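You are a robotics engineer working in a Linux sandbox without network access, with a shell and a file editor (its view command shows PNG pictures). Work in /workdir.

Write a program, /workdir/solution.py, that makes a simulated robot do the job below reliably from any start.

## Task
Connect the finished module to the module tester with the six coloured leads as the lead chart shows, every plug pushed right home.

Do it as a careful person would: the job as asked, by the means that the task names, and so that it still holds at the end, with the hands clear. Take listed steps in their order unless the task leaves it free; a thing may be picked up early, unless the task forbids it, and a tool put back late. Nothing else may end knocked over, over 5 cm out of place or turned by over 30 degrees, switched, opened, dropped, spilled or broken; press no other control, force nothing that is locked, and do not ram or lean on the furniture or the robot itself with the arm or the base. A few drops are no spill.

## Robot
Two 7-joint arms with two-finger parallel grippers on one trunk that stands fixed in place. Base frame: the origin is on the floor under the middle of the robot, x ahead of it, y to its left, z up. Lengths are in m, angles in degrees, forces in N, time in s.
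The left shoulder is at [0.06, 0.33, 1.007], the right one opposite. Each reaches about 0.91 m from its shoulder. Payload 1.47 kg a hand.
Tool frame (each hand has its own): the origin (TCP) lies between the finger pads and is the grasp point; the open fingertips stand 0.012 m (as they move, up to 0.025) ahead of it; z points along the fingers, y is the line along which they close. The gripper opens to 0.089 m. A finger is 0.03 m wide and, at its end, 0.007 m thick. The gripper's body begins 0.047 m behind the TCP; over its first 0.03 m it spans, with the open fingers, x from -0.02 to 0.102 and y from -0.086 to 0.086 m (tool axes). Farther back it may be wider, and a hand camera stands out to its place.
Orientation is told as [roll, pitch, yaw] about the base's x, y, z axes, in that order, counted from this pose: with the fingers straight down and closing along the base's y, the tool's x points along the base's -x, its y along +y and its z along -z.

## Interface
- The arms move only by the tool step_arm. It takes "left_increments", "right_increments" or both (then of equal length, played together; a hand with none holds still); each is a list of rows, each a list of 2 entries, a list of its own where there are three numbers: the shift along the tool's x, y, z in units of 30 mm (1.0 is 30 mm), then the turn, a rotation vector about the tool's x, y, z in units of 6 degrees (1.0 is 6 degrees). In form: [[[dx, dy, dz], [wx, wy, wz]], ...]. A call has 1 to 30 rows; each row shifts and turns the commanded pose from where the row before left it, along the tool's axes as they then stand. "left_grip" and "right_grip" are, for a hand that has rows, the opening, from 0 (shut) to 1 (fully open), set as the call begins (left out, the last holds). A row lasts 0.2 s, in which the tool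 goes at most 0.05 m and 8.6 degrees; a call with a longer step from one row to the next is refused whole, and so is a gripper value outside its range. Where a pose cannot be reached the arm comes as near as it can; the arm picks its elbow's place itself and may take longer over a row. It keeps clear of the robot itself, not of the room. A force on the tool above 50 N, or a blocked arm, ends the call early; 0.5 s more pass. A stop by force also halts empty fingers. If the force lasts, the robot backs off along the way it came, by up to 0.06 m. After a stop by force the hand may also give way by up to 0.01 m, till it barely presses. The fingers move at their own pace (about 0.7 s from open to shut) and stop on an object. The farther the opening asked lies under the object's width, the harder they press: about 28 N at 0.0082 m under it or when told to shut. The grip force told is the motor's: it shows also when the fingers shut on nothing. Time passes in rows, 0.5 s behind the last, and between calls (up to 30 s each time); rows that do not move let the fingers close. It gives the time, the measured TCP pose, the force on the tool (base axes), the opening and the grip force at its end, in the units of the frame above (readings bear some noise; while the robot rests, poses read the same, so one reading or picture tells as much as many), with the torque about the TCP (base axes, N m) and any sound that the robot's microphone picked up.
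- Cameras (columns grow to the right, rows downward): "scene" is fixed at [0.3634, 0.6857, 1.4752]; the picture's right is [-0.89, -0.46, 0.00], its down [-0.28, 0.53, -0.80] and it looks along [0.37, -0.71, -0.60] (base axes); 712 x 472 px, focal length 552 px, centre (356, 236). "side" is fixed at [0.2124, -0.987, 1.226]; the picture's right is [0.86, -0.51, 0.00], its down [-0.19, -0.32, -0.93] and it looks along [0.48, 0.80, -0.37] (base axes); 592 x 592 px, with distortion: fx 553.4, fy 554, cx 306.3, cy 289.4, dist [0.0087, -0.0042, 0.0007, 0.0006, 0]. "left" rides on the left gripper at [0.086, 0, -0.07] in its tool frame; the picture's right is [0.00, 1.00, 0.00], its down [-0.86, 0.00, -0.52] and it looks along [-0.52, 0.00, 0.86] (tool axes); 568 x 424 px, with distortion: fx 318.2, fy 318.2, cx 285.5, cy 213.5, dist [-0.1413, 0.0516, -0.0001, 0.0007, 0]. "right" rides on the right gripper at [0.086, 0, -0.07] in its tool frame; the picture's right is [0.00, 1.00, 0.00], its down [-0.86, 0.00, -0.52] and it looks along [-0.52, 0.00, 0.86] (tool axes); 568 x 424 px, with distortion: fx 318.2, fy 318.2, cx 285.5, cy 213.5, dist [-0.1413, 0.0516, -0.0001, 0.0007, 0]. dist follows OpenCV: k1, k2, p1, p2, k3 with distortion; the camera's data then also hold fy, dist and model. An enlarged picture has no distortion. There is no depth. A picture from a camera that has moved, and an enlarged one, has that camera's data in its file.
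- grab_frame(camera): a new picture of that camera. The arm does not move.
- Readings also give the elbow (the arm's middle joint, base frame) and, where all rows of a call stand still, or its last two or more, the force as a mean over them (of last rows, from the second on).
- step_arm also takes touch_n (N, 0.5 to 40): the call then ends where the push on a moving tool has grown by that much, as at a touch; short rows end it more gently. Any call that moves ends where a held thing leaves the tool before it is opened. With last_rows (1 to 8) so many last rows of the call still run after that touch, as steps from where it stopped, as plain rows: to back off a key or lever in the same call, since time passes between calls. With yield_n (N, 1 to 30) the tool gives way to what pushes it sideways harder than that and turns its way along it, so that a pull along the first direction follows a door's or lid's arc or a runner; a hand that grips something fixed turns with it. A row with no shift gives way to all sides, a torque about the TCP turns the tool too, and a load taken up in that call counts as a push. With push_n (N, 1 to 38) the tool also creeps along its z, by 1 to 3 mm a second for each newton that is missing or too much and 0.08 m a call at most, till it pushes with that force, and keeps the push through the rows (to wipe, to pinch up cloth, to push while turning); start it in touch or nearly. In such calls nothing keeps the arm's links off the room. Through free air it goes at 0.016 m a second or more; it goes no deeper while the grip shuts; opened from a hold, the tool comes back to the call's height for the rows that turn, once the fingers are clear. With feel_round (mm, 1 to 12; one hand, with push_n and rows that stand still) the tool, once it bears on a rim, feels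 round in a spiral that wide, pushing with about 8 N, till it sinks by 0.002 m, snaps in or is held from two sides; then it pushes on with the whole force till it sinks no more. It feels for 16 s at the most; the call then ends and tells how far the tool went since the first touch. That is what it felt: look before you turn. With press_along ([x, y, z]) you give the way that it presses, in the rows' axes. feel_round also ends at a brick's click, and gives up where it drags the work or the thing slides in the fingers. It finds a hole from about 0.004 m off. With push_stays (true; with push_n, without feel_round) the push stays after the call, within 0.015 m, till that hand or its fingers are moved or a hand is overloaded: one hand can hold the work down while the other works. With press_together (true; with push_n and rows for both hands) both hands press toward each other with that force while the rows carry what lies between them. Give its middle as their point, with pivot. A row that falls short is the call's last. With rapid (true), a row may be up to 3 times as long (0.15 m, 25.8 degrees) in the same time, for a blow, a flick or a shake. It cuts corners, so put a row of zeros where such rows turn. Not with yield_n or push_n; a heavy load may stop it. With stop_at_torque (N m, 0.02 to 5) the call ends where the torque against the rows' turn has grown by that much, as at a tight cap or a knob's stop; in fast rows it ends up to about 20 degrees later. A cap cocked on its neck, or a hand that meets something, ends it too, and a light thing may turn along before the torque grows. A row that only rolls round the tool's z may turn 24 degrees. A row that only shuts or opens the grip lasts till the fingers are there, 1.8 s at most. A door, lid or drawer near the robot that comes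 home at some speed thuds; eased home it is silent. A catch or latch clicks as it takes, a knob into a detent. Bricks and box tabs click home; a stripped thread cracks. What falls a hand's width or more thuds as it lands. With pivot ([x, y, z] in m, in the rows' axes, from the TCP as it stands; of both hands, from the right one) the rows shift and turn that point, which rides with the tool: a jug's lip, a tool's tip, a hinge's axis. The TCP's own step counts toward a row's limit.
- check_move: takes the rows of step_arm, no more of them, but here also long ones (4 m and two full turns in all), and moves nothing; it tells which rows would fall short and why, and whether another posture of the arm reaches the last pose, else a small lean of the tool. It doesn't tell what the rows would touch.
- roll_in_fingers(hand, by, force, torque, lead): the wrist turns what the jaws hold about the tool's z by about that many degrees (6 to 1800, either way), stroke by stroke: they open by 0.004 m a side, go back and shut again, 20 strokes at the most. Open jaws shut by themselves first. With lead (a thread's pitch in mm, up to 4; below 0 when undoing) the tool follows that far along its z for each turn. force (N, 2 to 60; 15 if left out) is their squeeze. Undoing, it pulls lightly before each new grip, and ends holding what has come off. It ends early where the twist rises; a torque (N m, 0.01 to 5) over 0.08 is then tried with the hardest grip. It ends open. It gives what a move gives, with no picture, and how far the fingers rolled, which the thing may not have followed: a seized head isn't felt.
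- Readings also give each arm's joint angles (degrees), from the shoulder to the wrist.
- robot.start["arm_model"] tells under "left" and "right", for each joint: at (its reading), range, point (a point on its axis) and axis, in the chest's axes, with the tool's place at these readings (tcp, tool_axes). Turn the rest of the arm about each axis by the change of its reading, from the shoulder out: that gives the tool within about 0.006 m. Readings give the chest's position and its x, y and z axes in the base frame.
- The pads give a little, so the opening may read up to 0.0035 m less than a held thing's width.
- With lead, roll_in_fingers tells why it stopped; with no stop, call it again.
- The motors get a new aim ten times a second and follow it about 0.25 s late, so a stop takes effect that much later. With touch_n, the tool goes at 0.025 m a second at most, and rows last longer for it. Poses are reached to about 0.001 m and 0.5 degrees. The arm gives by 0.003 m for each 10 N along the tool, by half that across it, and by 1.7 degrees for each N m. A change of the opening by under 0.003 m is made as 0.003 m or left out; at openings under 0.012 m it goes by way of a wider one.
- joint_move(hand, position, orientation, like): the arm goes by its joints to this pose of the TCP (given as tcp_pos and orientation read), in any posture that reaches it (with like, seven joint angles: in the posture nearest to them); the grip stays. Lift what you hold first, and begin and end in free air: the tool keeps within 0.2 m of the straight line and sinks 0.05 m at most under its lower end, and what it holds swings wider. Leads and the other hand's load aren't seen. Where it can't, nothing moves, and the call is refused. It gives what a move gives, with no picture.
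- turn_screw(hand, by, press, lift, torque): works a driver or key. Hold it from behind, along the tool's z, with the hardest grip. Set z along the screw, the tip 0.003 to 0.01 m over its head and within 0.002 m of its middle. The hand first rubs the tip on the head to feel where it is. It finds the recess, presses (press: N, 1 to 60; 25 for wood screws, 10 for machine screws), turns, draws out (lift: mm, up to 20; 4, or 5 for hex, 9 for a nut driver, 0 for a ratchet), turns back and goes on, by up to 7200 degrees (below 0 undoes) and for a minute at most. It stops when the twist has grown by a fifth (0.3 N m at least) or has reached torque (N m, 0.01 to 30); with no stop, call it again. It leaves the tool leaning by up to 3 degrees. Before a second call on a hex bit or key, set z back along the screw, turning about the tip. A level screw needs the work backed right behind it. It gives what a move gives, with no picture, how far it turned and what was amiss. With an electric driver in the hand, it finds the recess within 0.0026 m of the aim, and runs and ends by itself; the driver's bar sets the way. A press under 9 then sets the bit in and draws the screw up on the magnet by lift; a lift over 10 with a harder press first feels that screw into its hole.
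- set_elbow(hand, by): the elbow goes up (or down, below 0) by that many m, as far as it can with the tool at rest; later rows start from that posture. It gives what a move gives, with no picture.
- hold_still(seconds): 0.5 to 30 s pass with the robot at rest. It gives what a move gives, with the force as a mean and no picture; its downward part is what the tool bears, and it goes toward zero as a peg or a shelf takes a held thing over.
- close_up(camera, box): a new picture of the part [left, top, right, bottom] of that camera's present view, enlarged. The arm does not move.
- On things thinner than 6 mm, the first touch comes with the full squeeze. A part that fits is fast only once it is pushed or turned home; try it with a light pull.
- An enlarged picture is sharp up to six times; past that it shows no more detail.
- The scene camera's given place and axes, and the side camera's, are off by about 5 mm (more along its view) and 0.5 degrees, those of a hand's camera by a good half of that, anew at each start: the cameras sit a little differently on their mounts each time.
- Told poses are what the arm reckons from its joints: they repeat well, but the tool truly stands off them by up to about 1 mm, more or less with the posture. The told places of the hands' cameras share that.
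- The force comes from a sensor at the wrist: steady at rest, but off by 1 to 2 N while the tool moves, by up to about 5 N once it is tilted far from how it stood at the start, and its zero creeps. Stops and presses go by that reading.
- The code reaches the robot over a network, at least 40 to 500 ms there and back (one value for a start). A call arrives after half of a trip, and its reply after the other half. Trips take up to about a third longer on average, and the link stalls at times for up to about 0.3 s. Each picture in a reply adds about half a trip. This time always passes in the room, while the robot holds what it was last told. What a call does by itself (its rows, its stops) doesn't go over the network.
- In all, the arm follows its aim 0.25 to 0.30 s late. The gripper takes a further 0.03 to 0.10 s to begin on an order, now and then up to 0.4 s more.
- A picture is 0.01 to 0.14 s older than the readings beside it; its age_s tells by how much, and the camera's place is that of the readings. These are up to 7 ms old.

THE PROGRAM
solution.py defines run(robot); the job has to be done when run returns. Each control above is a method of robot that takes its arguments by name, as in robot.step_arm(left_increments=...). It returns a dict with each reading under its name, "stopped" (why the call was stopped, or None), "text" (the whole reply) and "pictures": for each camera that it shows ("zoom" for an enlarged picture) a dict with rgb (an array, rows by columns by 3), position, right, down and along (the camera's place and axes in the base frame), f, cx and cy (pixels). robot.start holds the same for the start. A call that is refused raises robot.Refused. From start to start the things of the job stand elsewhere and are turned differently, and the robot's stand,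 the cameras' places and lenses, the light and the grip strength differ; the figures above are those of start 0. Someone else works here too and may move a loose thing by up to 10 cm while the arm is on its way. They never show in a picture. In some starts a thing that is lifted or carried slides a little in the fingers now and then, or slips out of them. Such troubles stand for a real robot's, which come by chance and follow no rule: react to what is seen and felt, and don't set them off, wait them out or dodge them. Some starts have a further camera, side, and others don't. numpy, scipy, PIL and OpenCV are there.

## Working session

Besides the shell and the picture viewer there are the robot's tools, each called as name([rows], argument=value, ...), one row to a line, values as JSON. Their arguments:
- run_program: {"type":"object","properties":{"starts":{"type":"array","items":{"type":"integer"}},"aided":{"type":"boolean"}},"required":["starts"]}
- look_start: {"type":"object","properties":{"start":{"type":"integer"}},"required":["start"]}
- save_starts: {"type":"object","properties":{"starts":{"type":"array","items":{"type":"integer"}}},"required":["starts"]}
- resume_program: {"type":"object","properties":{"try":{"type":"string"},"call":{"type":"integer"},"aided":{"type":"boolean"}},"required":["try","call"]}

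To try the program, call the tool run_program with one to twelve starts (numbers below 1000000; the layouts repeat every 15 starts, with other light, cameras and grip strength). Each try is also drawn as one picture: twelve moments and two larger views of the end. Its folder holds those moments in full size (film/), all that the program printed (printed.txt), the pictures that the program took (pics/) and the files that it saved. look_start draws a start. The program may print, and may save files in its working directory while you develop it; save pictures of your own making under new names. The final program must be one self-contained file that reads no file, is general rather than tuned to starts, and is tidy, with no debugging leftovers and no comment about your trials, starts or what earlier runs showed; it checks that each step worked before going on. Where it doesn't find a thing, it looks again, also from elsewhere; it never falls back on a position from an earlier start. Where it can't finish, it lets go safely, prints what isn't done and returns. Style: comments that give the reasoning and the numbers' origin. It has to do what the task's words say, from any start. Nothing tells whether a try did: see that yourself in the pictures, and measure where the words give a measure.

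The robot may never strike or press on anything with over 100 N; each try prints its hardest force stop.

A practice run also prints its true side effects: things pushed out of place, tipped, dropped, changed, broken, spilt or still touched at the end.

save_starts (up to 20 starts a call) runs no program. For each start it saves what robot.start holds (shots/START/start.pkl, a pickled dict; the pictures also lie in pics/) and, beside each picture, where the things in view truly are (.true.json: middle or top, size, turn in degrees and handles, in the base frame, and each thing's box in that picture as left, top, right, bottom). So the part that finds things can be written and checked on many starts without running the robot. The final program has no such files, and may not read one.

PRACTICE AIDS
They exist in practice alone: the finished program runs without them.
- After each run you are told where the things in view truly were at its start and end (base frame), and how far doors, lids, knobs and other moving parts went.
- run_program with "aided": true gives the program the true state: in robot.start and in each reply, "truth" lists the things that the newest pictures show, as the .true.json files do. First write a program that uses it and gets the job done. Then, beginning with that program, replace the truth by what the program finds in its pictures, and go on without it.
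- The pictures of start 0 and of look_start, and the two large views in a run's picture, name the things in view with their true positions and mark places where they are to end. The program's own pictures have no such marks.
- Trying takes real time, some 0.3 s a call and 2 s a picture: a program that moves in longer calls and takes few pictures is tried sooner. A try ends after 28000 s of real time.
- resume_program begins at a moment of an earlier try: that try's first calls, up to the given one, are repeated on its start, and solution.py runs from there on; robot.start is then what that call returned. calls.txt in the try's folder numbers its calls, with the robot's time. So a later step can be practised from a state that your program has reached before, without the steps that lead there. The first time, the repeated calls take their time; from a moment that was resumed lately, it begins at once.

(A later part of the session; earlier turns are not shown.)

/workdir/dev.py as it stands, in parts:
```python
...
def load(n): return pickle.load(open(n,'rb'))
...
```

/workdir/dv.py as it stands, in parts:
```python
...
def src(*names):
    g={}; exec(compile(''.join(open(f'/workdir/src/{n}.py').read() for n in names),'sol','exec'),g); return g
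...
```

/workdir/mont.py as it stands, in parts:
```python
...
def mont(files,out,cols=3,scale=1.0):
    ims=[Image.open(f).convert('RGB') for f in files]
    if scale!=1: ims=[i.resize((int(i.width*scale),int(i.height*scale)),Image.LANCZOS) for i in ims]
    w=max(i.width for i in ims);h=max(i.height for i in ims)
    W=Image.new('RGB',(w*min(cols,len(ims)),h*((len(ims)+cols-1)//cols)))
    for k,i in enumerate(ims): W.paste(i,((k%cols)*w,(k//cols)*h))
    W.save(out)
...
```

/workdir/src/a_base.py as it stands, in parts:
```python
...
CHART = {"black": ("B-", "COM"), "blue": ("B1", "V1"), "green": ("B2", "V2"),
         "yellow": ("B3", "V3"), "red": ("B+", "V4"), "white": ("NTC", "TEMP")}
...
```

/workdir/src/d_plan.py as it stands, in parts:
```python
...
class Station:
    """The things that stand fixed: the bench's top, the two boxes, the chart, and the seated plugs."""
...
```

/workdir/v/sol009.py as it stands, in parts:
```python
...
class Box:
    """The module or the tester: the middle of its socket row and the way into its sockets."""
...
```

```bash
cd /workdir && sed -n 420,900p src/e_job.py; cat src/z_debug.py; cat mk.sh lg.py mont.py dv.py
```

```text
        homes = {kind: self.station.home(colour, kind) for kind in ends}

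        def may_go_in(kind):
            """The other plug must lie on its own side of this socket, and within the cord's reach."""
            side = 1 if kind == "tester" else -1
            return all(side * (p.centre[1] - homes[kind].centre[1]) > 0.035 and p.is_near(homes[kind], SLACK)
                       for other, p in ends.items() if other != kind)

        # The plug nearer the robot goes first, else the other's cord would be laid across it.
        for kind in sorted(filter(may_go_in, ends), key=lambda kind: ends[kind].centre[0]):
            plug, home = ends[kind], homes[kind]
            handy = (place for place in self.free_places(plug, home.centre[1])
                     if any(grip.carry(self.station, home) for grip in grips(self.station, self.arms, place, ["rear"])))
            if self.move(plug, [home], kind) or self.move(plug, handy):
                return
        # The lead lies off to one side: bring the end with the longer way to the middle first.
        for kind in sorted(ends, key=lambda kind: -abs(ends[kind].centre[1] - homes[kind].centre[1])):
            if self.move(ends[kind], self.free_places(ends[kind], self.station.gap[1])):
                return
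        raise Stuck(f"no plug of the {colour} lead can be taken")

    def connect(self, colour):
        """Work on one lead until both its plugs are in, or nothing helps."""
        self.failures.clear()
        stuck = 0
        for _ in range(30):
            if not self.open_ends(colour) or stuck == 2:
                return
            try:
                self.clear_the_way(colour) or self.advance(colour)
            except Trouble as trouble:
                print(f"Looking again: {trouble}."[:150]); log('  TROUBLE', trouble)
                if isinstance(trouble, Stuck):
                    stuck += 1
                    self.loose[colour] = []
                    self.failures.clear()

    def order(self):
        """The leads before the boxes first, from the middle outward; of two that cross, the upper one first."""
        overlaps = Counter()
        for place in self.places_to_search():
            bench = self.survey(place)
            overlaps.update({pair: bench.lies_over(*pair) for pair in permutations(TINTS, 2)})
        waiting = sorted(CHART, key=lambda colour: np.mean(
            [abs(p.centre[1] - self.station.gap[1]) for p in self.loose[colour]] or [1.0]))
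        # The lead with the shortest span ends up inside the other cords' arcs, so it must precede them.
        order = [min(CHART, key=lambda c: np.linalg.norm(np.subtract(*[self.station.home(c, k).centre for k in KINDS])))]
        waiting.remove(order[0])
        order.append(waiting.pop(0))
        while waiting:
            free = [c for c in waiting if all(overlaps[o, c] <= overlaps[c, o] + 3 for o in waiting)]
            order.append((free or waiting)[0])
            waiting.remove(order[-1])
        return order

    def inspect(self):
        """Go along the sockets once more: later work may have pulled at a cord."""
        for arm, kind in zip(self.arms, KINDS):
            for colour in sorted(CHART, key=lambda colour: self.station.home(colour, kind).centre[1]):
                if (colour, kind) in self.station.seated:
                    try:
                        self.make_sure(arm, colour, kind)
                    except Trouble as trouble:
                        print(f"Looking again: {trouble}."); log('  TROUBLE', trouble)

    def work(self):
        self.set_up()
        order = self.order()
        for _ in range(3):
            for colour in order:
                self.connect(colour)
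            log('@0s inspect')
            self.inspect()
            if len(self.done) == 2 * len(CHART):
                break
        self.give_room()


def run(robot):
    job = Job(robot)
    start_debug(robot)
    job.work()
    print("done:", len(job.done), job.arms[0].reply["clock"], job.arms[1].reply["clock"])


DEBUG = True
import os, time, re, pickle
np.set_printoptions(precision=3, suppress=True, linewidth=200)
_n = [0]; _truth = [None]
def start_debug(robot):
    class Spy:
        def __init__(s, f): s.f = f
        def __call__(s, **k):
            r = s.f(**k)
            if r.get('truth') is not None and r.get('pictures'): _truth[0] = r['truth']
            if 'heard:' in r['text'] and 'push_n' not in k: log('  NOTE heard', re.search(r'heard: (.*)', r['text']).group(1), r['clock'])
            return r
    for n in ('grab_frame', 'close_up', 'step_arm'):
        try: setattr(robot, n, Spy(getattr(robot, n)))
        except Exception as e: log('nospy', e)
def true_of(plug):
    t = _truth[0]
    if not t: return None
    if isinstance(t, dict): t = t.get('things', [])
    c = [x for x in t if x['name'] == plug.colour + ' test plug']
    if not c: return None
    x = min(c, key=lambda x: np.linalg.norm(np.array(x['centre']) - plug.centre))
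    return x if np.linalg.norm(np.array(x['centre']) - plug.centre) < 0.04 else None
def true(plug):
    x = true_of(plug)
    if x is None: return ''
    return f"TRUE {((np.array(x['centre']) - plug.centre - 0.003 * plug.along) @ plug.axes * 1000).round(1)} {round(wrap(x['yaw'] + 90 - plug.yaw))} tilt {x.get('tilt')} vs {round(plug.rise)}"
def log(*a):
    with open('log.txt', 'a') as f: print(*a, file=f)
def extra(reply):
    t = reply['text']; m = re.search(r'first touch: (\[.*?\])', t); h = re.search(r'heard: (.*)', t); s = reply['stopped'] or ''
    return (f"went {m.group(1)} " if m else '') + f"heard {h and h.group(1)} " + ('' if 'it sank and bears' in s else s)
def draw(views, plug, name, expected=None, more=None):
    _n[0] += 1; ims = []
    if expected is not None:
        keep = ('at', 'axes', 'focal', 'centre', 'dist', 'bench_tint')
        pickle.dump(([{**{k: getattr(v, k) for k in keep}, 'rgb': v.rgb.astype('u1')} for v in views], expected.__dict__, [p.__dict__ for p in more or []], true_of(plug)), open(f'd{_n[0]:03d}_{name}_{plug.colour}.pkl', 'wb'))
    for view in views:
        im = view.rgb.astype('u1').copy()
        for u in view.project(plug.place(outline(view, plug)[0])):
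            cv2.circle(im, tuple(int(round(c)) for c in u), 1, (255, 0, 255), -1)
        cv2.putText(im, str(_n[0]), (5, 30), 0, 1, (255, 255, 0), 2)
        ims.append(cv2.resize(im, (im.shape[1] * 424 // im.shape[0], 424)))
    im = np.hstack([i[:, i.shape[1] // 4:-i.shape[1] // 4] for i in ims]) if len(ims) > 1 else ims[0]
    cv2.putText(im, str(_n[0]), (5, 30), 0, 1, (255, 255, 0), 2)
    cv2.imwrite(f'd{_n[0]:03d}_{name}_{plug.colour}.jpg', im[..., ::-1])
    log(f'  [d{_n[0]}]')
cat src/a_base.py src/b_boxes.py src/c_plugs.py src/d_plan.py src/e_job.py src/z_debug.py > solution.py; python -m pyflakes solution.py 2>/dev/null; python -c "import solution"
import sys,re
# usage: lg.py dir [full|from to]
t=open(sys.argv[1]+'/log.txt').read(); mode=sys.argv[2] if len(sys.argv)>2 else 'brief'
for blk in t.split('\n@'):
    L=blk.split('\n')
    if mode=='brief': keep=[L[0]]+[l.strip()[:110] for l in L[1:] if re.match(r'  (TROUBLE|cannot|FINAL|NOTE)',l)]+re.findall(r'\[d\d+\]',blk)[:1]
    else:
        try: tt=float(L[0].split('s')[0])
        except: tt=0
        if len(sys.argv)>3 and not float(sys.argv[2])<=tt<=float(sys.argv[3]): continue
        keep=[l.strip()[:170] for l in L if mode!='full' or not l.startswith('  seen')]
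    if not keep[0].startswith('  seen'): print(re.sub(r' +',' ',' | '.join(keep)))
import sys
from PIL import Image
def mont(files,out,cols=3,scale=1.0):
    ims=[Image.open(f).convert('RGB') for f in files]
    if scale!=1: ims=[i.resize((int(i.width*scale),int(i.height*scale)),Image.LANCZOS) for i in ims]
    w=max(i.width for i in ims);h=max(i.height for i in ims)
    W=Image.new('RGB',(w*min(cols,len(ims)),h*((len(ims)+cols-1)//cols)))
    for k,i in enumerate(ims): W.paste(i,((k%cols)*w,(k//cols)*h))
    W.save(out)
if __name__=='__main__':
    mont(sys.argv[4:],sys.argv[1],int(sys.argv[2]),float(sys.argv[3]))
import json, glob, pickle, numpy as np, cv2, os
np.set_printoptions(precision=3, suppress=True, linewidth=170)
def src(*names):
    g={}; exec(compile(''.join(open(f'/workdir/src/{n}.py').read() for n in names),'sol','exec'),g); return g
def loadpic(f):
    f=f.replace('.png','').replace('.json','')
    p=json.load(open(f+'.json')); p={k:(np.array(v) if isinstance(v,list) else v) for k,v in p.items()}
    p['rgb']=cv2.imread(f+'.png')[...,::-1].copy(); return p
def truth(s):
    seen={}
    for f in glob.glob(f'/workdir/shots/{s%15}/pics/*.true.json'):
        for t in json.load(open(f))['things']:
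            if 'plug' in t['name']: seen[(t['name'].split()[0],tuple(t['centre']))]=t['yaw']+90
    return [(k[0],np.array(k[1]),v) for k,v in seen.items()]
def save(name,im): cv2.imwrite(name,np.clip(im,0,255).astype('u1')[...,::-1])
```

```bash
cd /workdir && ls runs | tail -8; ls runs/013_start19 | head -20; ls runs/013_start19/film; python lg.py runs/013_start19; echo; python lg.py runs/013_start17
```

```text
009_start1
009_start2
009_start4
010_start4
011_start4
012_start4
013_start17
013_start19
calls.txt
d001_hover_black.jpg
d001_hover_black.pkl
d002_hover_white.jpg
d002_hover_white.pkl
d003_hand_white.jpg
d003_hand_white.pkl
d004_socket_white.jpg
d004_socket_white.pkl
d005_felt_white.jpg
d006_seat_white.jpg
d006_seat_white.pkl
d007_seat_white.jpg
d007_seat_white.pkl
d008_seat_white.jpg
d008_seat_white.pkl
d009_hover_white.jpg
d009_hover_white.pkl
d010_hand_white.jpg
d010_hand_white.pkl
00_0s.png
01_52s.png
02_106s.png
03_240s.png
04_383s.png
05_592s.png
06_831s.png
07_1032s.png
08_1273s.png
09_1764s.png
10_2172s.png
11_2549s.png
89s black [0.639 0.029] -86 -> [0.592 0.168] left body back 0 -23 | [d1]
144s white [ 0.56 -0.131] 97 -> module left rear fwd 4 0 | [d2]
270s white [ 0.628 -0.107] -2 -> tester right rear fwd 4 0 | [d9]
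335s black [0.576 0.068] -77 -> tester right rear fwd 4 0 | [d14]
393s black [0.638 0.066] 59 -> [0.592 0.168] left body back -40 12 | [d19]
452s black [0.591 0.168] 33 -> module left rear fwd 4 0 | TROUBLE the black plug sits badly in the fingers | [d20]
486s black [0.552 0.216] 69 -> module left rear fwd 4 0 | [d22]
542s green [ 0.815 -0.338] 6 -> [ 0.595 -0.02 ] right body back -20 -16 | [d27]
619s green [ 0.615 -0.285] -43 -> tester right rear fwd 16 7 | [d28]
685s green [ 0.59 -0.005] 21 -> module left rear fwd 4 0 | [d33]
740s yellow [0.8 0.303] -1 -> [ 0.595 -0.02 ] left body back -10 0 | [d38]
824s yellow [ 0.598 -0.02 ] -16 -> [0.594 0.054] right body back -10 0 | [d39]
874s yellow [0.595 0.055] 0 -> [ 0.595 -0.02 ] left body back -10 0 | [d40]
930s yellow [0.63 0.209] 36 -> [0.594 0.054] left cone back -10 0 | TROUBLE the yellow plug did not get there (stopped in row 11 (left hand): the force on the tool changed by as | [d41]
977s yellow [0.616 0.226] 10 -> [0.594 0.054] left cone back -10 0 | [d42]
1044s yellow [0.581 0.011] 7 -> tester right rear fwd 4 0 | TROUBLE the yellow plug did not get there (stopped in row 3 (right hand): the force on the tool changed by as | [d43]
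1074s yellow [0.562 0.014] 7 -> tester right rear fwd 4 0 | TROUBLE the yellow plug did not get there (stopped in row 3 (right hand): the force on the tool changed by as | [d44]
1104s yellow [0.563 0.008] 8 -> tester right rear fwd 4 0 | TROUBLE the yellow plug did not get there (stopped in row 3 (right hand): the force on the tool changed by as | [d45]
1134s yellow [ 0.565 -0. ] 5 -> tester right rear fwd 4 0 | TROUBLE the yellow plug did not get there (stopped in row 3 (right hand): the force on the tool changed by as | [d46]
1165s yellow [ 0.565 -0.005] 6 -> tester right rear fwd 4 0 | TROUBLE the yellow plug did not get there (stopped in row 3 (right hand): the force on the tool changed by as | [d47]
1194s yellow [ 0.565 -0.013] 5 -> tester right rear fwd 4 0 | TROUBLE the yellow plug did not get there (stopped in row 3 (right hand): the force on the tool changed by as | [d48]
1224s yellow [ 0.566 -0.016] 5 -> tester right rear fwd 4 0 | TROUBLE the yellow plug did not get there (stopped in row 3 (right hand): the force on the tool changed by as | [d49]
1254s yellow [ 0.566 -0.022] 9 -> tester right rear fwd 4 0 | TROUBLE the yellow plug did not get there (stopped in row 3 (right hand): the force on the tool changed by as | [d50]
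1284s yellow [ 0.568 -0.024] 15 -> tester right rear fwd 4 0 | TROUBLE the yellow plug did not get there (stopped in row 3 (right hand): the force on the tool changed by as | [d51]
1313s yellow [ 0.565 -0.024] 17 -> tester right rear fwd 4 0 | TROUBLE the yellow plug did not get there (stopped in row 3 (right hand): the force on the tool changed by as | [d52]
1343s yellow [ 0.566 -0.026] 22 -> tester right rear fwd 4 0 | TROUBLE the yellow plug did not get there (stopped in row 3 (right hand): the force on the tool changed by as | [d53]
1372s yellow [ 0.567 -0.031] 21 -> tester right rear fwd 4 0 | [d54]
1429s yellow [0.57 0.038] 10 -> module left rear fwd 4 0 | TROUBLE the yellow plug sits badly in the fingers | [d59]
1460s yellow [0.541 0.075] 34 -> module left rear fwd 4 0 | [d61]
1541s blue [0.715 0.366] 31 -> [ 0.595 -0.02 ] left body back -10 0 | [d67]
1610s blue [0.588 0.255] 47 -> module left rear fwd 4 0 | [d68]
1669s blue [ 0.592 -0.026] -14 -> tester right rear fwd 4 0 | TROUBLE the blue plug was not gripped cleanly | [d73]
1685s blue [ 0.59 -0.026] -8 -> tester right rear fwd 4 0 | TROUBLE the blue plug was not gripped cleanly | [d74]
1699s blue [ 0.588 -0.03 ] -12 -> [ 0.566 -0.244] right body back -20 0 | TROUBLE the blue plug did not get there (stopped in row 27 (right hand): the force on the tool changed by as m | TROUBLE a plug of the blue lead was not found | TROUBLE a plug of the blue lead was not found | [d75]
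1899s red [ 0.847 -0.446] -7 -> [ 0.595 -0.02 ] right body back -20 0 | [d76]
1980s red [ 0.595 -0.013] 22 -> module right rear fwd 4 0 | [d77]
2100s red [ 0.564 -0.22 ] -61 -> tester right rear fwd 4 0 | [d84]
0s inspect | TROUBLE a plug of the blue lead was not found | TROUBLE a plug of the blue lead was not found | [d89]
0s inspect | TROUBLE a plug of the blue lead was not found | TROUBLE a plug of the blue lead was not found | [d101]
0s inspect | [d112]

82s black [0.587 0.032] 80 -> [0.572 0.152] left body back -10 0 | TROUBLE the black plug needs another grip | [d1]
105s black [0.584 0.026] -94 -> [0.572 0.152] right body fwd 0 0 | [d2]
151s white [ 0.562 -0.224] 125 -> [ 0.579 -0.037] right body back -10 0 | [d3]
202s white [ 0.589 -0.037] 48 -> module right rear fwd 4 0 | NOTE go_to [ 0.639 -0.002 0.906 -58. -0. -0.3 ] [ 0.624 -0.001 0.863 1.957 4. 0. ] [175. | NOTE park (0, 0, 0) [ 0.64 -0.003 0.912 -58. -0. -0.3 ] [175.8, -73.4, -90.3, 58.4, -75.5, 98.6, | TROUBLE the white plug is not right home in the module | [d4]
325s white [ 0.668 -0.088] 61 -> [ 0.579 -0.037] right body back -50 7 | [d11]
379s white [ 0.601 -0.027] 32 -> tester right rear fwd 4 0 | [d12]
440s black [0.551 0.068] -17 -> tester right rear fwd 4 0 | [d17]
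497s black [0.565 0.145] 67 -> module left rear fwd 4 0 | [d22]
556s green [ 0.641 -0.27 ] -37 -> [ 0.579 -0.037] right body back -40 0 | [d27]
619s green [ 0.559 -0.204] -62 -> tester right rear fwd 4 0 | [d28]
681s green [ 0.591 -0.021] 86 -> module left rear fwd 16 -7 | TROUBLE the green plug was not gripped cleanly | [d33]
698s green [ 0.587 -0.019] 75 -> module left rear fwd 16 0 | TROUBLE the green plug did not get there (stopped in row 3 (left hand): the force on the tool changed by as mu | [d34]
731s green [ 0.585 -0.025] 96 -> module left rear fwd 10 0 | [d35]
804s yellow [0.774 0.264] -11 -> [ 0.579 -0.037] left body back -40 7 | [d40]
894s yellow [ 0.582 -0.044] -4 -> [0.576 0.038] right body back -10 0 | [d41]
981s yellow [0.588 0.04 ] -15 -> [ 0.579 -0.037] left body back -10 0 | [d42]
1046s yellow [ 0.582 -0.045] -3 -> [0.576 0.038] right body back -10 0 | [d43]
1090s yellow [0.581 0.033] -6 -> [ 0.579 -0.037] left body back -10 0 | [d44]
1157s yellow [ 0.58 -0.045] -15 -> [0.576 0.038] right body back -10 0 | [d45]
1200s yellow [0.613 0.192] 34 -> [0.572 0.152] left cone back -10 0 | TROUBLE the yellow plug did not get there (stopped in row 3 (left hand): the held thing left the tool; the com | [d46]
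1243s yellow [0.59 0.182] 30 -> module left rear fwd 4 0 | TROUBLE the yellow plug did not get there (stopped in row 2 (left hand): the force on the tool changed by as m | [d47]
1272s yellow [0.599 0.062] 9 -> [ 0.579 -0.037] left body back -20 0 | [d48]
1324s yellow [0.552 0.197] 20 -> module left rear fwd 4 0 | [d49]
1381s yellow [ 0.58 -0.042] -13 -> tester right rear fwd 4 0 | TROUBLE the yellow plug is not in the tester | [d54]
1450s yellow [ 0.661 -0.225] -33 -> [ 0.62 -0.264] right body back -10 -12 | [d59]
1504s yellow [ 0.621 -0.265] -33 -> tester right rear fwd 4 0 | [d60]
1560s blue [0.858 0.308] -28 -> [ 0.579 -0.037] left body back -30 0 | [d65]
1630s blue [0.668 0.231] -148 -> [0.57 0.228] left cone back -10 -16 | TROUBLE the blue plug needs another grip | [d66]
1638s blue [0.669 0.231] 35 -> [0.57 0.228] left pin fwd -10 -16 | [d67]
1681s blue [0.568 0.224] 23 -> module left rear fwd 4 0 | [d68]
1734s blue [ 0.585 -0.038] -27 -> tester right rear fwd 4 0 | [d73]
1789s red [ 0.693 -0.417] -28 -> [ 0.579 -0.037] right body back -10 0 | [d78]
1858s red [ 0.578 -0.023] 40 -> module right rear fwd 4 0 | NOTE go_to [0.629 0.032 0.891 1.9 5.5 0. ] [ 0.638 0.037 0.905 -58.043 0. 0. ] [175.0, -76 | NOTE park (0, 0, 0) [0.629 0.031 0.899 1.91 5.5 0.1 ] [175.1, -75.9, -87.9, 66.4, -82.7, 94.7, -119.8] Non | [d79]
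1918s red [ 0.535 -0.249] -56 -> tester right rear fwd 4 0 | [d84]
0s inspect | TROUBLE the white plug is not in the module | TROUBLE no plug of the white lead can be taken | TROUBLE no plug of the white lead can be taken | [d89]
0s inspect | TROUBLE no plug of the white lead can be taken | TROUBLE no plug of the white lead can be taken | [d101]
0s inspect | [d112]
```

View /workdir/start0/pics/000_scene.png

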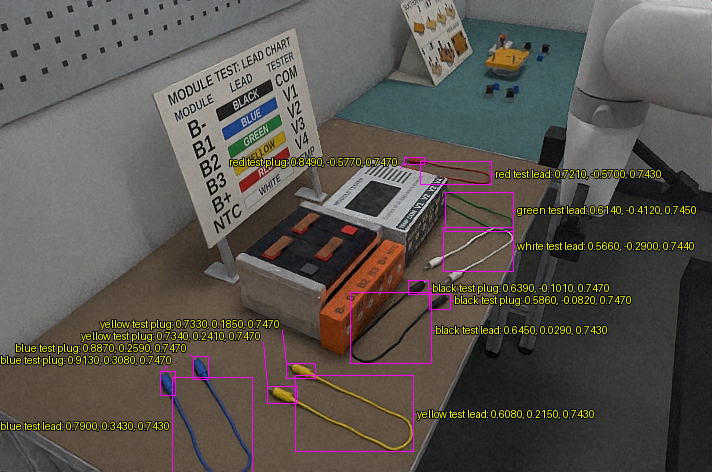

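```bash
cd /workdir && python mont.py v/m.png 3 0.9 runs/013_start19/film/{04,05,06,07,08,11}_*.png; python -c "
from PIL import Image; print(Image.open('v/m.png').size)"; ls runs/013_start19/pics | wc -l; ls runs/013_start19 | grep -v '^d[0-9]'
```

```text
(1728, 720)
608
calls.txt
film
film.png
log.txt
pics
printed.txt
solution.py
```

View /workdir/v/m.png

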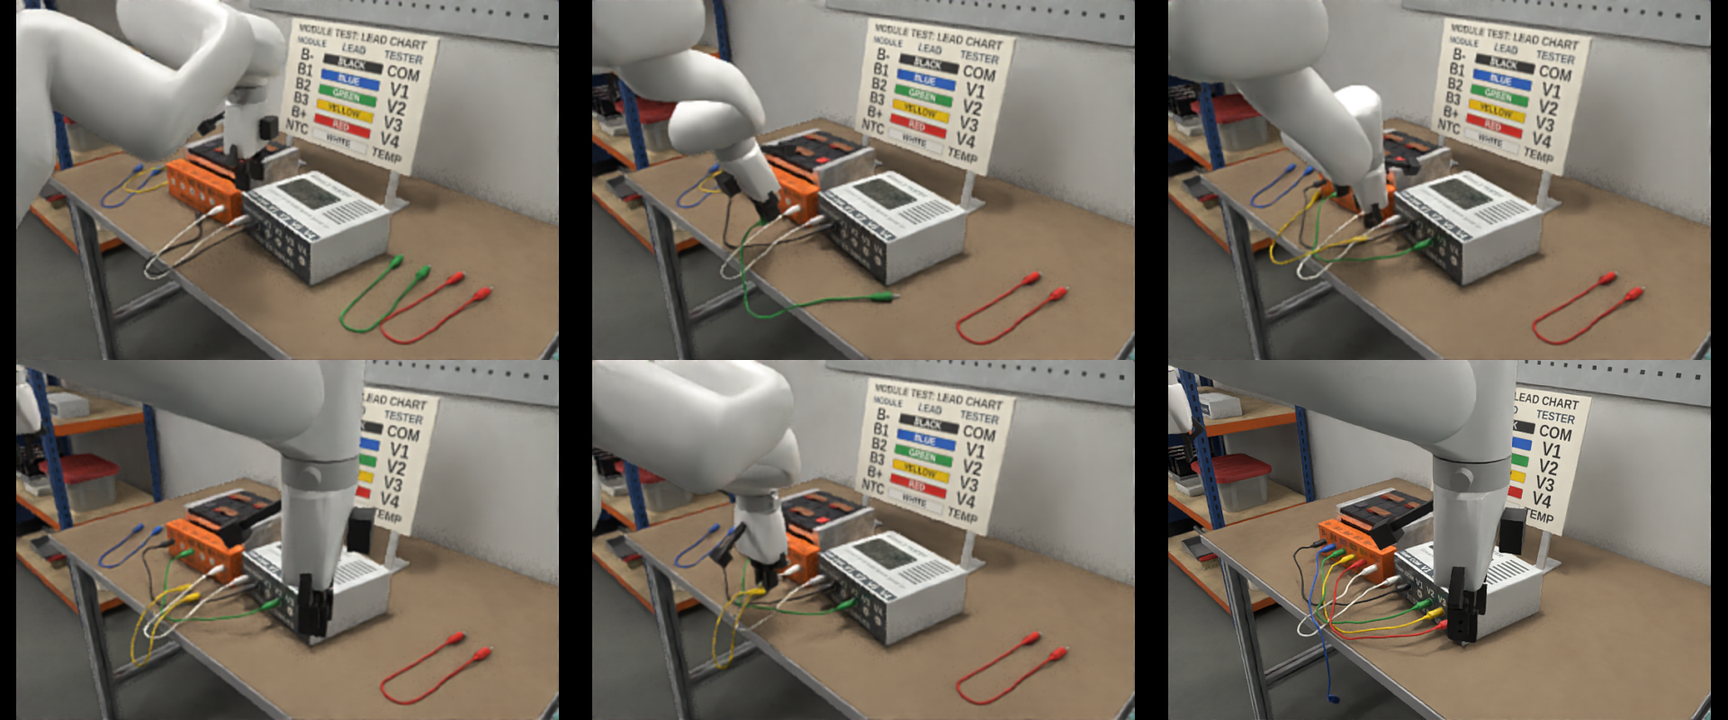

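```bash
cd /workdir && cat lay.py | head -40; python - <<'E'
import pickle, numpy as np
np.set_printoptions(precision=3, suppress=True, linewidth=200)
L=pickle.load(open('layouts.pkl','rb'))
print(type(L), len(L))
k=list(L)[0] if isinstance(L,dict) else 0
print(L[k])
E
cat t7.py; python -c "import mujoco" ; nproc; free -g | head -2; which gcc g++ cc clang; python -c "import numba"
```

```text
from dv import *
globals().update(src('a_base','b_boxes','c_plugs'))
def corners(b,d0,d1,w,h): return np.array([b.middle+d*b.inward+s*w*b.left+(z-0.045)*UP for d in (d0,d1) for s in (-1,1) for z in (0,h)])
L={}; tiles=[]
for s in range(15):
    d=[x for x in (f'runs/007_start{s}',f'runs/006_start{s}') if os.path.exists(x+'/cal.pkl')][0]
    boxes,offs=pickle.load(open(d+'/cal.pkl','rb')); B={k:Box(k,*v) for k,v in boxes.items()}
    found={c:[] for c in CHART}
    X,Y=np.meshgrid(np.arange(.98,.46,-.002),B['module'].middle[1]-0.13+np.arange(.58,-.58,-.002),indexing='ij'); top=np.zeros(X.shape+(3,)); wt=np.zeros(X.shape)
    for h in ('left','right'):
        for k,f in enumerate(sorted(glob.glob(f'{d}/pics/*{h}.png'))[-3:]):
            v=View(loadpic(f),offs[h])
            if k==0:
                x,y=np.meshgrid(np.arange(.55,.64,.004),v.at[1]+np.arange(-.1,.1,.004)); bt=np.median(tint_and_light(v.sample(v.project(np.stack([x,y,x*0+.74],-1))))[0].reshape(-1,2),0)
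            maps=colour_maps(v,bt); hid=np.zeros(v.rgb.shape[:2],'u1')
            for c in (corners(B['tester'],0,.205,.118,.092),corners(B['module'],0,.04,.118,.085),corners(B['module'],0.04,.25,.115,.118)):
                cv2.fillConvexPoly(hid,cv2.convexHull(np.int32(v.project(c))),1)
            hid[265:,20:185]=1; hid[265:,395:560]=1
            P=np.stack([X,Y,X*0+.744],-1); u=v.project(P); w=v.sample(u,np.float32(hid==0))/np.linalg.norm(P-v.at,axis=-1)
            top[w>wt]=v.sample(u)[w>wt]; wt=np.maximum(w,wt)
            mid=v.at+v.axes[:,2]*(0.7475-v.at[2])/v.axes[2,2]
            bm=BenchMap(v,maps,hid>0,mid,0.25)
            for c in CHART:
                for p in bm.plugs(c):
                    if p.centre[0]>0.96 or p.score<0.88 or abs(p.centre[1]-B['module'].middle[1]+0.13)>0.58: continue
                    q,qual=fit_plug([(v,maps[c])],p,[.006,.004,.0005,12,2]); found[c].append((p.score+qual-np.linalg.norm(q.centre-v.at),q))
    pl={}
    for c in CHART:
        pl[c]=[]
        for sc,q in sorted(found[c],key=lambda t:-t[0]):
            if all(np.linalg.norm(q.centre-o[0])>0.04 for o in pl[c]): pl[c].append((q.centre,q.yaw))
    L[s]=(boxes,pl); m,t=B['module'],B['tester']
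    def rel(b,p): return f'({(p[0]-b.middle)@b.inward*1000:.0f},{(p[0]-b.middle)@b.left*1000:.0f},{p[1]-b.yaw:.0f})'
    print(s,f'M {m.middle[0]:.3f} {m.middle[1]:.3f} {m.yaw:.0f} T {t.middle[0]:.3f} {t.middle[1]:.3f} {t.yaw:.0f}',' '.join(c[:3]+''.join(rel(m if c in('black','blue','yellow') else t,p) for p in pl[c]) for c in CHART))
    tiles.append(top)
pickle.dump(L,open('layouts.pkl','wb'))
save('v/m.png',np.vstack([np.hstack(tiles[i:i+3]) for i in range(0,15,3)]))
<class 'dict'> 15
({'module': (array([0.682, 0.003, 0.784]), np.float64(-2.6086340518473974)), 'tester': (array([ 0.687, -0.265,  0.784]), np.float64(0.002324352007707036))}, {'black': [(array([ 0.586, -0.082,  0.748]), np.float64(-108.61591474855553)), (array([ 0.636, -0.102,  0.748]), np.float64(-113.38787969670433))], 'blue': [(array([0.883, 0.261, 0.748]), np.float64(-28.091790140932563)), (array([0.909, 0.31 , 0.748]), np.float64(-27.326072972170195))], 'green': [(array([ 0.727, -0.472,  0.747]), np.float64(-13.743878856810703)), (array([ 0.736, -0.418,  0.748]), np.float64(-12.108741598549766))], 'yellow': [(array([0.731, 0.242, 0.747]), np.float64(-1.152938483433894)), (array([0.728, 0.186, 0.747]), np.float64(-1.8054551011532376))], 'red': [(array([ 0.836, -0.522,  0.748]), np.float64(9.751507905086488)), (array([ 0.845, -0.577,  0.748]), np.float64(9.779755150681313))], 'white': [(array([ 0.638, -0.188,  0.747]), np.float64(68.08147311835877)), (array([ 0.585, -0.166,  0.747]), np.float64(67.94870236617398))]})
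from dv import *
import time
globals().update(src('a_base','b_boxes','c_plugs','d_plan'))
class R: start=pickle.load(open('shots/0/start.pkl','rb'))
arms=[Arm(R,'left'),Arm(R,'right')]
L=pickle.load(open('layouts.pkl','rb'))
for s,(boxes,pl) in L.items():
    st=Station(*[Box(k,*v) for k,v in boxes.items()]); out=[]; t=time.time()
    allp={c:[Plug(c,*p) for p in pl[c]] for c in CHART}
    for c in CHART:
        ps=allp[c]
        if s==11 and c=='black': ps[1].yaw-=180; ps[1]=Plug(c,ps[1].centre,ps[1].yaw)
        if (ps[0].centre-ps[1].centre)@ps[0].axes[:,1]<0: ps=ps[::-1]
        txt=c[:3]
        for p,k in zip(ps,('module','tester')):
            nb=[q for v in allp.values() for q in v if q is not p]
            inner=(c in('blue','yellow') and k=='tester') or (c in('green','red') and k=='module')
            g=None
            if not inner: g=next((g for g in grips(st,arms,p,['rear'],nb) if g.carry(st,st.home(c,k))),None)
            if g: txt+=f' {g.arm.name[0].upper()}!'; continue
            y=st.gap[1] if inner else st.home(c,k).centre[1]
            gs=grips(st,arms,p,['body','cone','pin'],nb); goals=sorted(st.resting_places(c),key=lambda q:abs(q.centre[1]-y))[:6]
            r=next(((g,q,path) for q in goals for g in gs if (path:=g.carry(st,q))),None)
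            if r:
                g,q,path=r; txt+=f' {g.arm.name[0]}{"b" if g.backward else "f"}{g.tilt}/{abs(g.lean)}'+('' if g.hold=='body' else g.hold)+(f'@{(q.centre[1]-y)*1000:.0f}' if inner and abs(q.centre[1]-y)>.015 else '')
                if inner: txt+=f'~{wrap(path[1][3]-180*g.backward):.0f}'
            else: txt+=f' NONE({len(gs)})'
        out.append(txt)
    print(s,' | '.join(out),f'{time.time()-t:.0f}s')
2
               total        used        free      shared  buff/cache   available
Mem:               3           0           3           0           0           3which: no gcc in (/usr/local/sbin:/usr/local/bin:/usr/sbin:/usr/bin:/sbin:/bin)
which: no g++ in (/usr/local/sbin:/usr/local/bin:/usr/sbin:/usr/bin:/sbin:/bin)
which: no cc in (/usr/local/sbin:/usr/local/bin:/usr/sbin:/usr/bin:/sbin:/bin)
which: no clang in (/usr/local/sbin:/usr/local/bin:/usr/sbin:/usr/bin:/sbin:/bin)
Traceback (most recent call last):
  File "<string>", line 1, in <module>
    import numba
ModuleNotFoundError: No module named 'numba'
```

```bash
cd /workdir && python -c "import mujoco; print(mujoco.__version__)"; python - <<'E'
from dv import *
globals().update(src('a_base','b_boxes','c_plugs','d_plan'))
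L=pickle.load(open('layouts.pkl','rb'))
for s,(boxes,pl) in L.items():
    st=Station(*[Box(k,*v) for k,v in boxes.items()]); m,t=st.boxes.values()
    print(s,f'gap {st.gap[0]:.3f} {st.gap[1]:+.3f} M {m.middle[0]:.3f} {m.yaw:+.0f} T {t.middle[0]:.3f} {t.yaw:+.0f} |',' '.join(c[:3]+''.join(f'({(p[0][0]-st.gap[0])*100:.0f},{(p[0][1]-st.gap[1])*100:.0f},{p[1]:.0f})' for p in pl[c]) for c in CHART))
E
```

```text
3.10.0
0 gap 0.683 -0.131 M 0.682 -3 T 0.687 +0 | bla(-10,5,-109)(-5,3,-113) blu(20,39,-28)(23,44,-27) gre(4,-34,-14)(5,-29,-12) yel(5,37,-1)(5,32,-2) red(15,-39,10)(16,-45,10) whi(-4,-6,68)(-10,-3,68)
1 gap 0.699 -0.031 M 0.711 +2 T 0.679 -3 | bla(-12,10,-60)(-7,13,-60) blu(7,50,-12)(5,45,-12) gre(14,-35,12)(12,-30,14) yel(10,39,6)(11,33,4) red(5,-39,8)(6,-44,12) whi(-16,-6,93)(-10,-6,92)
2 gap 0.681 -0.036 M 0.652 +2 T 0.702 -3 | bla(-15,7,-94)(-10,6,-92) blu(18,34,-28)(20,39,-28) gre(11,-34,-13)(13,-29,-11) yel(9,30,-12)(11,36,-11) red(1,-38,-29)(-2,-43,-30) whi(-12,-18,125)(-7,-16,119)
3 gap 0.660 -0.035 M 0.658 -0 T 0.663 +0 | bla(-10,12,-79)(-4,13,-82) blu(20,36,3)(20,31,3) gre(12,-34,-17)(14,-29,-17) yel(8,35,4)(10,30,4) red(5,-46,16)(3,-40,17) whi(-5,0,88)(-11,0,87)
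4 gap 0.674 -0.019 M 0.668 +1 T 0.663 -9 | bla(-9,5,-88)(-4,5,-87) blu(1,43,32)(4,39,31) gre(15,-37,6)(14,-32,5) yel(13,32,-0)(12,38,1) red(17,-43,-8)(16,-48,-8) whi(-12,-11,97)(-6,-10,98)
5 gap 0.707 +0.020 M 0.725 +5 T 0.683 +1 | bla(-11,6,-111)(-6,4,-107) blu(9,44,19)(7,49,21) gre(1,-38,-7)(-0,-30,5) yel(5,31,-12)(6,36,-8) red(9,-41,-8)(9,-47,-9) whi(-13,-19,87)(-7,-20,89)
6 gap 0.702 +0.070 M 0.718 -1 T 0.689 +0 | bla(-13,7,-111)(-8,5,-109) blu(12,40,37)(15,36,37) gre(11,-35,-1)(11,-30,0) yel(5,32,0)(5,38,-2) red(21,-41,-35)(18,-46,-34) whi(-9,-8,84)(-14,-7,85)
7 gap 0.686 -0.035 M 0.678 +4 T 0.694 +5 | bla(-11,12,-88)(-5,14,-85) blu(20,37,27)(23,32,26) gre(9,-35,-3)(9,-29,-4) yel(-0,37,-16)(-2,32,-11) red(2,-45,8)(1,-39,11) whi(-13,-13,90)(-7,-13,90)
8 gap 0.672 +0.068 M 0.665 +1 T 0.681 +2 | bla(-14,8,-91)(-9,8,-90) blu(-1,41,21)(-3,46,22) gre(25,-34,10)(24,-29,9) yel(4,28,7)(3,34,6) red(5,-45,27)(3,-40,27) whi(-3,-8,103)(-9,-10,104)
9 gap 0.681 -0.034 M 0.663 +6 T 0.689 +0 | bla(-12,3,-78)(-7,4,-77) blu(20,44,13)(18,49,14) gre(-2,-34,4)(-2,-29,5) yel(19,38,33)(22,33,34) red(20,-32,12)(21,-37,12) whi(-11,-11,108)(-5,-9,108)
10 gap 0.683 -0.080 M 0.687 +2 T 0.673 -2 | bla(-9,4,-85)(-15,4,-85) blu(10,48,7)(10,43,4) gre(14,-36,-15)(16,-30,-13) yel(16,30,-27)(19,35,-26) red(8,-41,-24)(6,-46,-24) whi(-7,-9,77)(-12,-8,78)
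11 gap 0.677 -0.024 M 0.689 +2 T 0.662 -0 | bla(-8,9,-82)(-2,10,88) blu(18,42,19)(17,47,21) gre(0,-34,37)(-3,-30,36) yel(16,35,-19)(14,29,-20) red(20,-36,-26)(18,-41,-28) whi(-13,-5,78)(-7,-6,78)
12 gap 0.680 -0.039 M 0.690 +1 T 0.672 +2 | bla(-13,9,-112)(-8,7,-112) blu(-0,50,3)(-0,44,1) gre(16,-32,16)(17,-37,16) yel(-1,31,-4)(-0,37,-4) red(4,-41,8)(5,-46,8) whi(-13,-6,71)(-8,-8,71)
13 gap 0.694 -0.138 M 0.689 +4 T 0.692 -1 | bla(-16,4,-62)(-11,6,-61) blu(20,40,-2)(20,45,-1) gre(8,-34,3)(8,-29,3) yel(1,31,29)(-2,36,28) red(10,-41,19)(12,-46,18) whi(-11,-10,63)(-6,-12,63)
14 gap 0.669 +0.067 M 0.649 +1 T 0.682 -2 | bla(-12,11,-113)(-7,9,-114) blu(9,40,-14)(11,46,-13) gre(19,-32,12)(21,-38,13) yel(12,31,10)(11,36,10) red(6,-49,22)(4,-44,23) whi(-10,-7,75)(-4,-9,76)
```

```bash
cd /workdir && head -30 runs/013_start19/calls.txt | cut -c1-200; ls runs/013_start19/pics | head -20; grep -c . runs/013_start19/calls.txt; python lg.py runs/013_start19 full | cut -c1-1500 | head -8
```

```text
1 2.5 s joint_move
2 5.2 s joint_move
3 9.1 s step_arm
4 9.2 s grab_frame
5 11.2 s step_arm
6 11.4 s grab_frame
7 13.5 s step_arm
8 13.7 s grab_frame
9 15.9 s step_arm
10 16.0 s grab_frame
11 19.0 s step_arm
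12 19.1 s grab_frame
13 21.6 s step_arm
14 21.8 s grab_frame
15 25.1 s step_arm
16 27.4 s joint_move
17 30.5 s step_arm
18 30.6 s grab_frame
19 32.6 s step_arm
20 32.8 s grab_frame
21 35.0 s step_arm
22 35.1 s grab_frame
23 37.3 s step_arm
24 37.4 s grab_frame
25 40.4 s step_arm
26 40.5 s grab_frame
27 42.4 s step_arm
28 42.6 s grab_frame
29 45.2 s step_arm
30 46.7 s joint_move
000_left.json
000_left.png
000_right.json
000_right.png
000_scene.json
000_scene.png
000_side.json
000_side.png
005_left.json
005_left.png
008_left.json
008_left.png
010_left.json
010_left.png
012_left.json
012_left.png
015_left.json
015_left.png
017_left.json
017_left.png
1336Traceback (most recent call last):
  File "/workdir/lg.py", line 12, in <module>
    if not keep[0].startswith('  seen'): print(re.sub(r' +',' ',' | '.join(keep)))
           ~~~~^^^
IndexError: list index out of range
```

```bash
cd /workdir && sed -i 's/if not keep\[0\]/if keep and not keep[0]/' lg.py && cat > at.py <<'E'
import sys,glob,json,os
from mont import mont
# usage: at.py dir t1 t2 ... : the last whole (not enlarged) picture before each time
d=sys.argv[1]; calls=[l.split() for l in open(d+'/calls.txt')]
shots=[(float(c[1]),c[3]) for c in calls if c[3] in('grab_frame','close_up')]
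files=sorted(f for f in glob.glob(d+'/pics/*.png') if not os.path.basename(f).startswith('000'))
files.sort(key=lambda f:int(os.path.basename(f).split('_')[0]))
print(len(shots),len(files))
E
python at.py runs/013_start19; ls runs/013_start19/pics/*.png | sed -n '5,40p' | xargs -n1 basename | tr '\n' ' '; cat runs/013_start19/pics/005_left.json | head -c 700; grep -n 'grab_frame' runs/013_start19/calls.txt | head -20
```

```text
300 300
005_left.png 008_left.png 010_left.png 012_left.png 015_left.png 017_left.png 023_right.png 025_right.png 027_right.png 030_right.png 032_right.png 035_right.png 040_left.png 042_left.png 045_left.png 048_left.png 054_right.png 056_right.png 064_zoom.png 066_zoom.png 087_right.png 094_zoom.png 097_zoom.png 1002_right.png 1004_right.png 1006_right.png 1008_right.png 1010_right.png 1014_left.png 1016_left.png 1020_right.png 1022_right.png 1024_right.png 1026_right.png 1028_right.png 1032_left.png {"position": [0.39, 0.1218, 0.942], "right": [-0.0016, 1.0, -0.0016], "down": [0.4463, 0.0021, 0.8948], "along": [0.8948, 0.0006, -0.4463], "f": 318.2, "cx": 285.5, "cy": 213.5, "fy": 318.2, "dist": [-0.1413, 0.0516, -0.0001, 0.0007, 0], "model": "radial", "age_s": 0.034}4:4 9.2 s grab_frame
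6:6 11.4 s grab_frame
8:8 13.7 s grab_frame
10:10 16.0 s grab_frame
12:12 19.1 s grab_frame
14:14 21.8 s grab_frame
18:18 30.6 s grab_frame
20:20 32.8 s grab_frame
22:22 35.1 s grab_frame
24:24 37.4 s grab_frame
26:26 40.5 s grab_frame
28:28 42.6 s grab_frame
32:32 52.0 s grab_frame
34:34 55.4 s grab_frame
36:36 59.1 s grab_frame
38:38 64.9 s grab_frame
42:42 76.4 s grab_frame
44:44 80.0 s grab_frame
68:68 137.7 s grab_frame
131:131 270.2 s grab_frame
```

```bash
cd /workdir && cat > at.py <<'E'
import sys,glob,json,os
from mont import mont
# usage: at.py cols scale dir:t ... : the last whole (not enlarged) picture up to each time; dir alone lists the times
def shots(d):
    calls=[l.split() for l in open(d+'/calls.txt')]
    sh=[(float(c[1]),c[3]) for c in calls if c[3] in('grab_frame','close_up')]
    files=sorted((f for f in glob.glob(d+'/pics/*.png') if not os.path.basename(f).startswith('000')),key=lambda f:int(os.path.basename(f).split('_')[0]))
    return [(t,f) for (t,k),f in zip(sh,files) if k=='grab_frame']
if __name__=='__main__':
    if len(sys.argv)==2: print([round(t) for t,f in shots(sys.argv[1])]); sys.exit()
    fs=[]
    for a in sys.argv[3:]:
        d,ts=a.split(':')
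        for t in ts.split(','): fs.append([f for tt,f in shots('runs/'+d) if tt<=float(t)+.6][-1])
    mont(fs,'v/m.png',int(sys.argv[1]),float(sys.argv[2]))
E
python at.py runs/013_start19;python at.py runs/013_start17
```

```text
[9, 11, 14, 16, 19, 22, 31, 33, 35, 37, 40, 43, 52, 55, 59, 65, 76, 80, 138, 270, 329, 394, 452, 486, 542, 613, 615, 619, 680, 740, 810, 816, 871, 874, 930, 974, 977, 1037, 1074, 1104, 1134, 1165, 1195, 1224, 1254, 1284, 1313, 1343, 1372, 1429, 1460, 1542, 1610, 1669, 1755, 1758, 1761, 1764, 1769, 1782, 1786, 1795, 1798, 1801, 1804, 1810, 1818, 1821, 1830, 1832, 1835, 1838, 1844, 1856, 1860, 1869, 1872, 1875, 1878, 1884, 1892, 1895, 1971, 1973, 1976, 1980, 2100, 2209, 2212, 2215, 2218, 2223, 2236, 2239, 2249, 2251, 2254, 2257, 2263, 2271, 2274, 2282, 2284, 2288, 2291, 2296, 2308, 2312, 2321, 2324, 2327, 2330, 2335, 2343, 2346, 2379, 2381, 2384, 2388, 2393, 2406, 2409, 2418, 2421, 2424, 2427, 2432, 2441, 2444, 2452, 2455, 2458, 2461, 2466, 2478, 2481, 2491, 2493, 2497, 2500, 2505, 2514, 2517]
[7, 9, 11, 13, 16, 19, 26, 28, 31, 33, 36, 38, 47, 50, 53, 67, 71, 75, 148, 151, 202, 325, 379, 434, 497, 550, 553, 556, 619, 674, 731, 804, 872, 874, 878, 884, 937, 940, 943, 947, 960, 963, 966, 976, 978, 981, 1030, 1036, 1090, 1141, 1146, 1200, 1243, 1272, 1324, 1381, 1451, 1504, 1560, 1630, 1681, 1734, 1789, 1855, 1858, 1918, 1998, 2011, 2057, 2070]
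```

```bash
cd /workdir && python at.py 3 1 013_start19:613,810,816,1610,1669,1976 013_start17:619,874,1630
```

```text
(no output)
```

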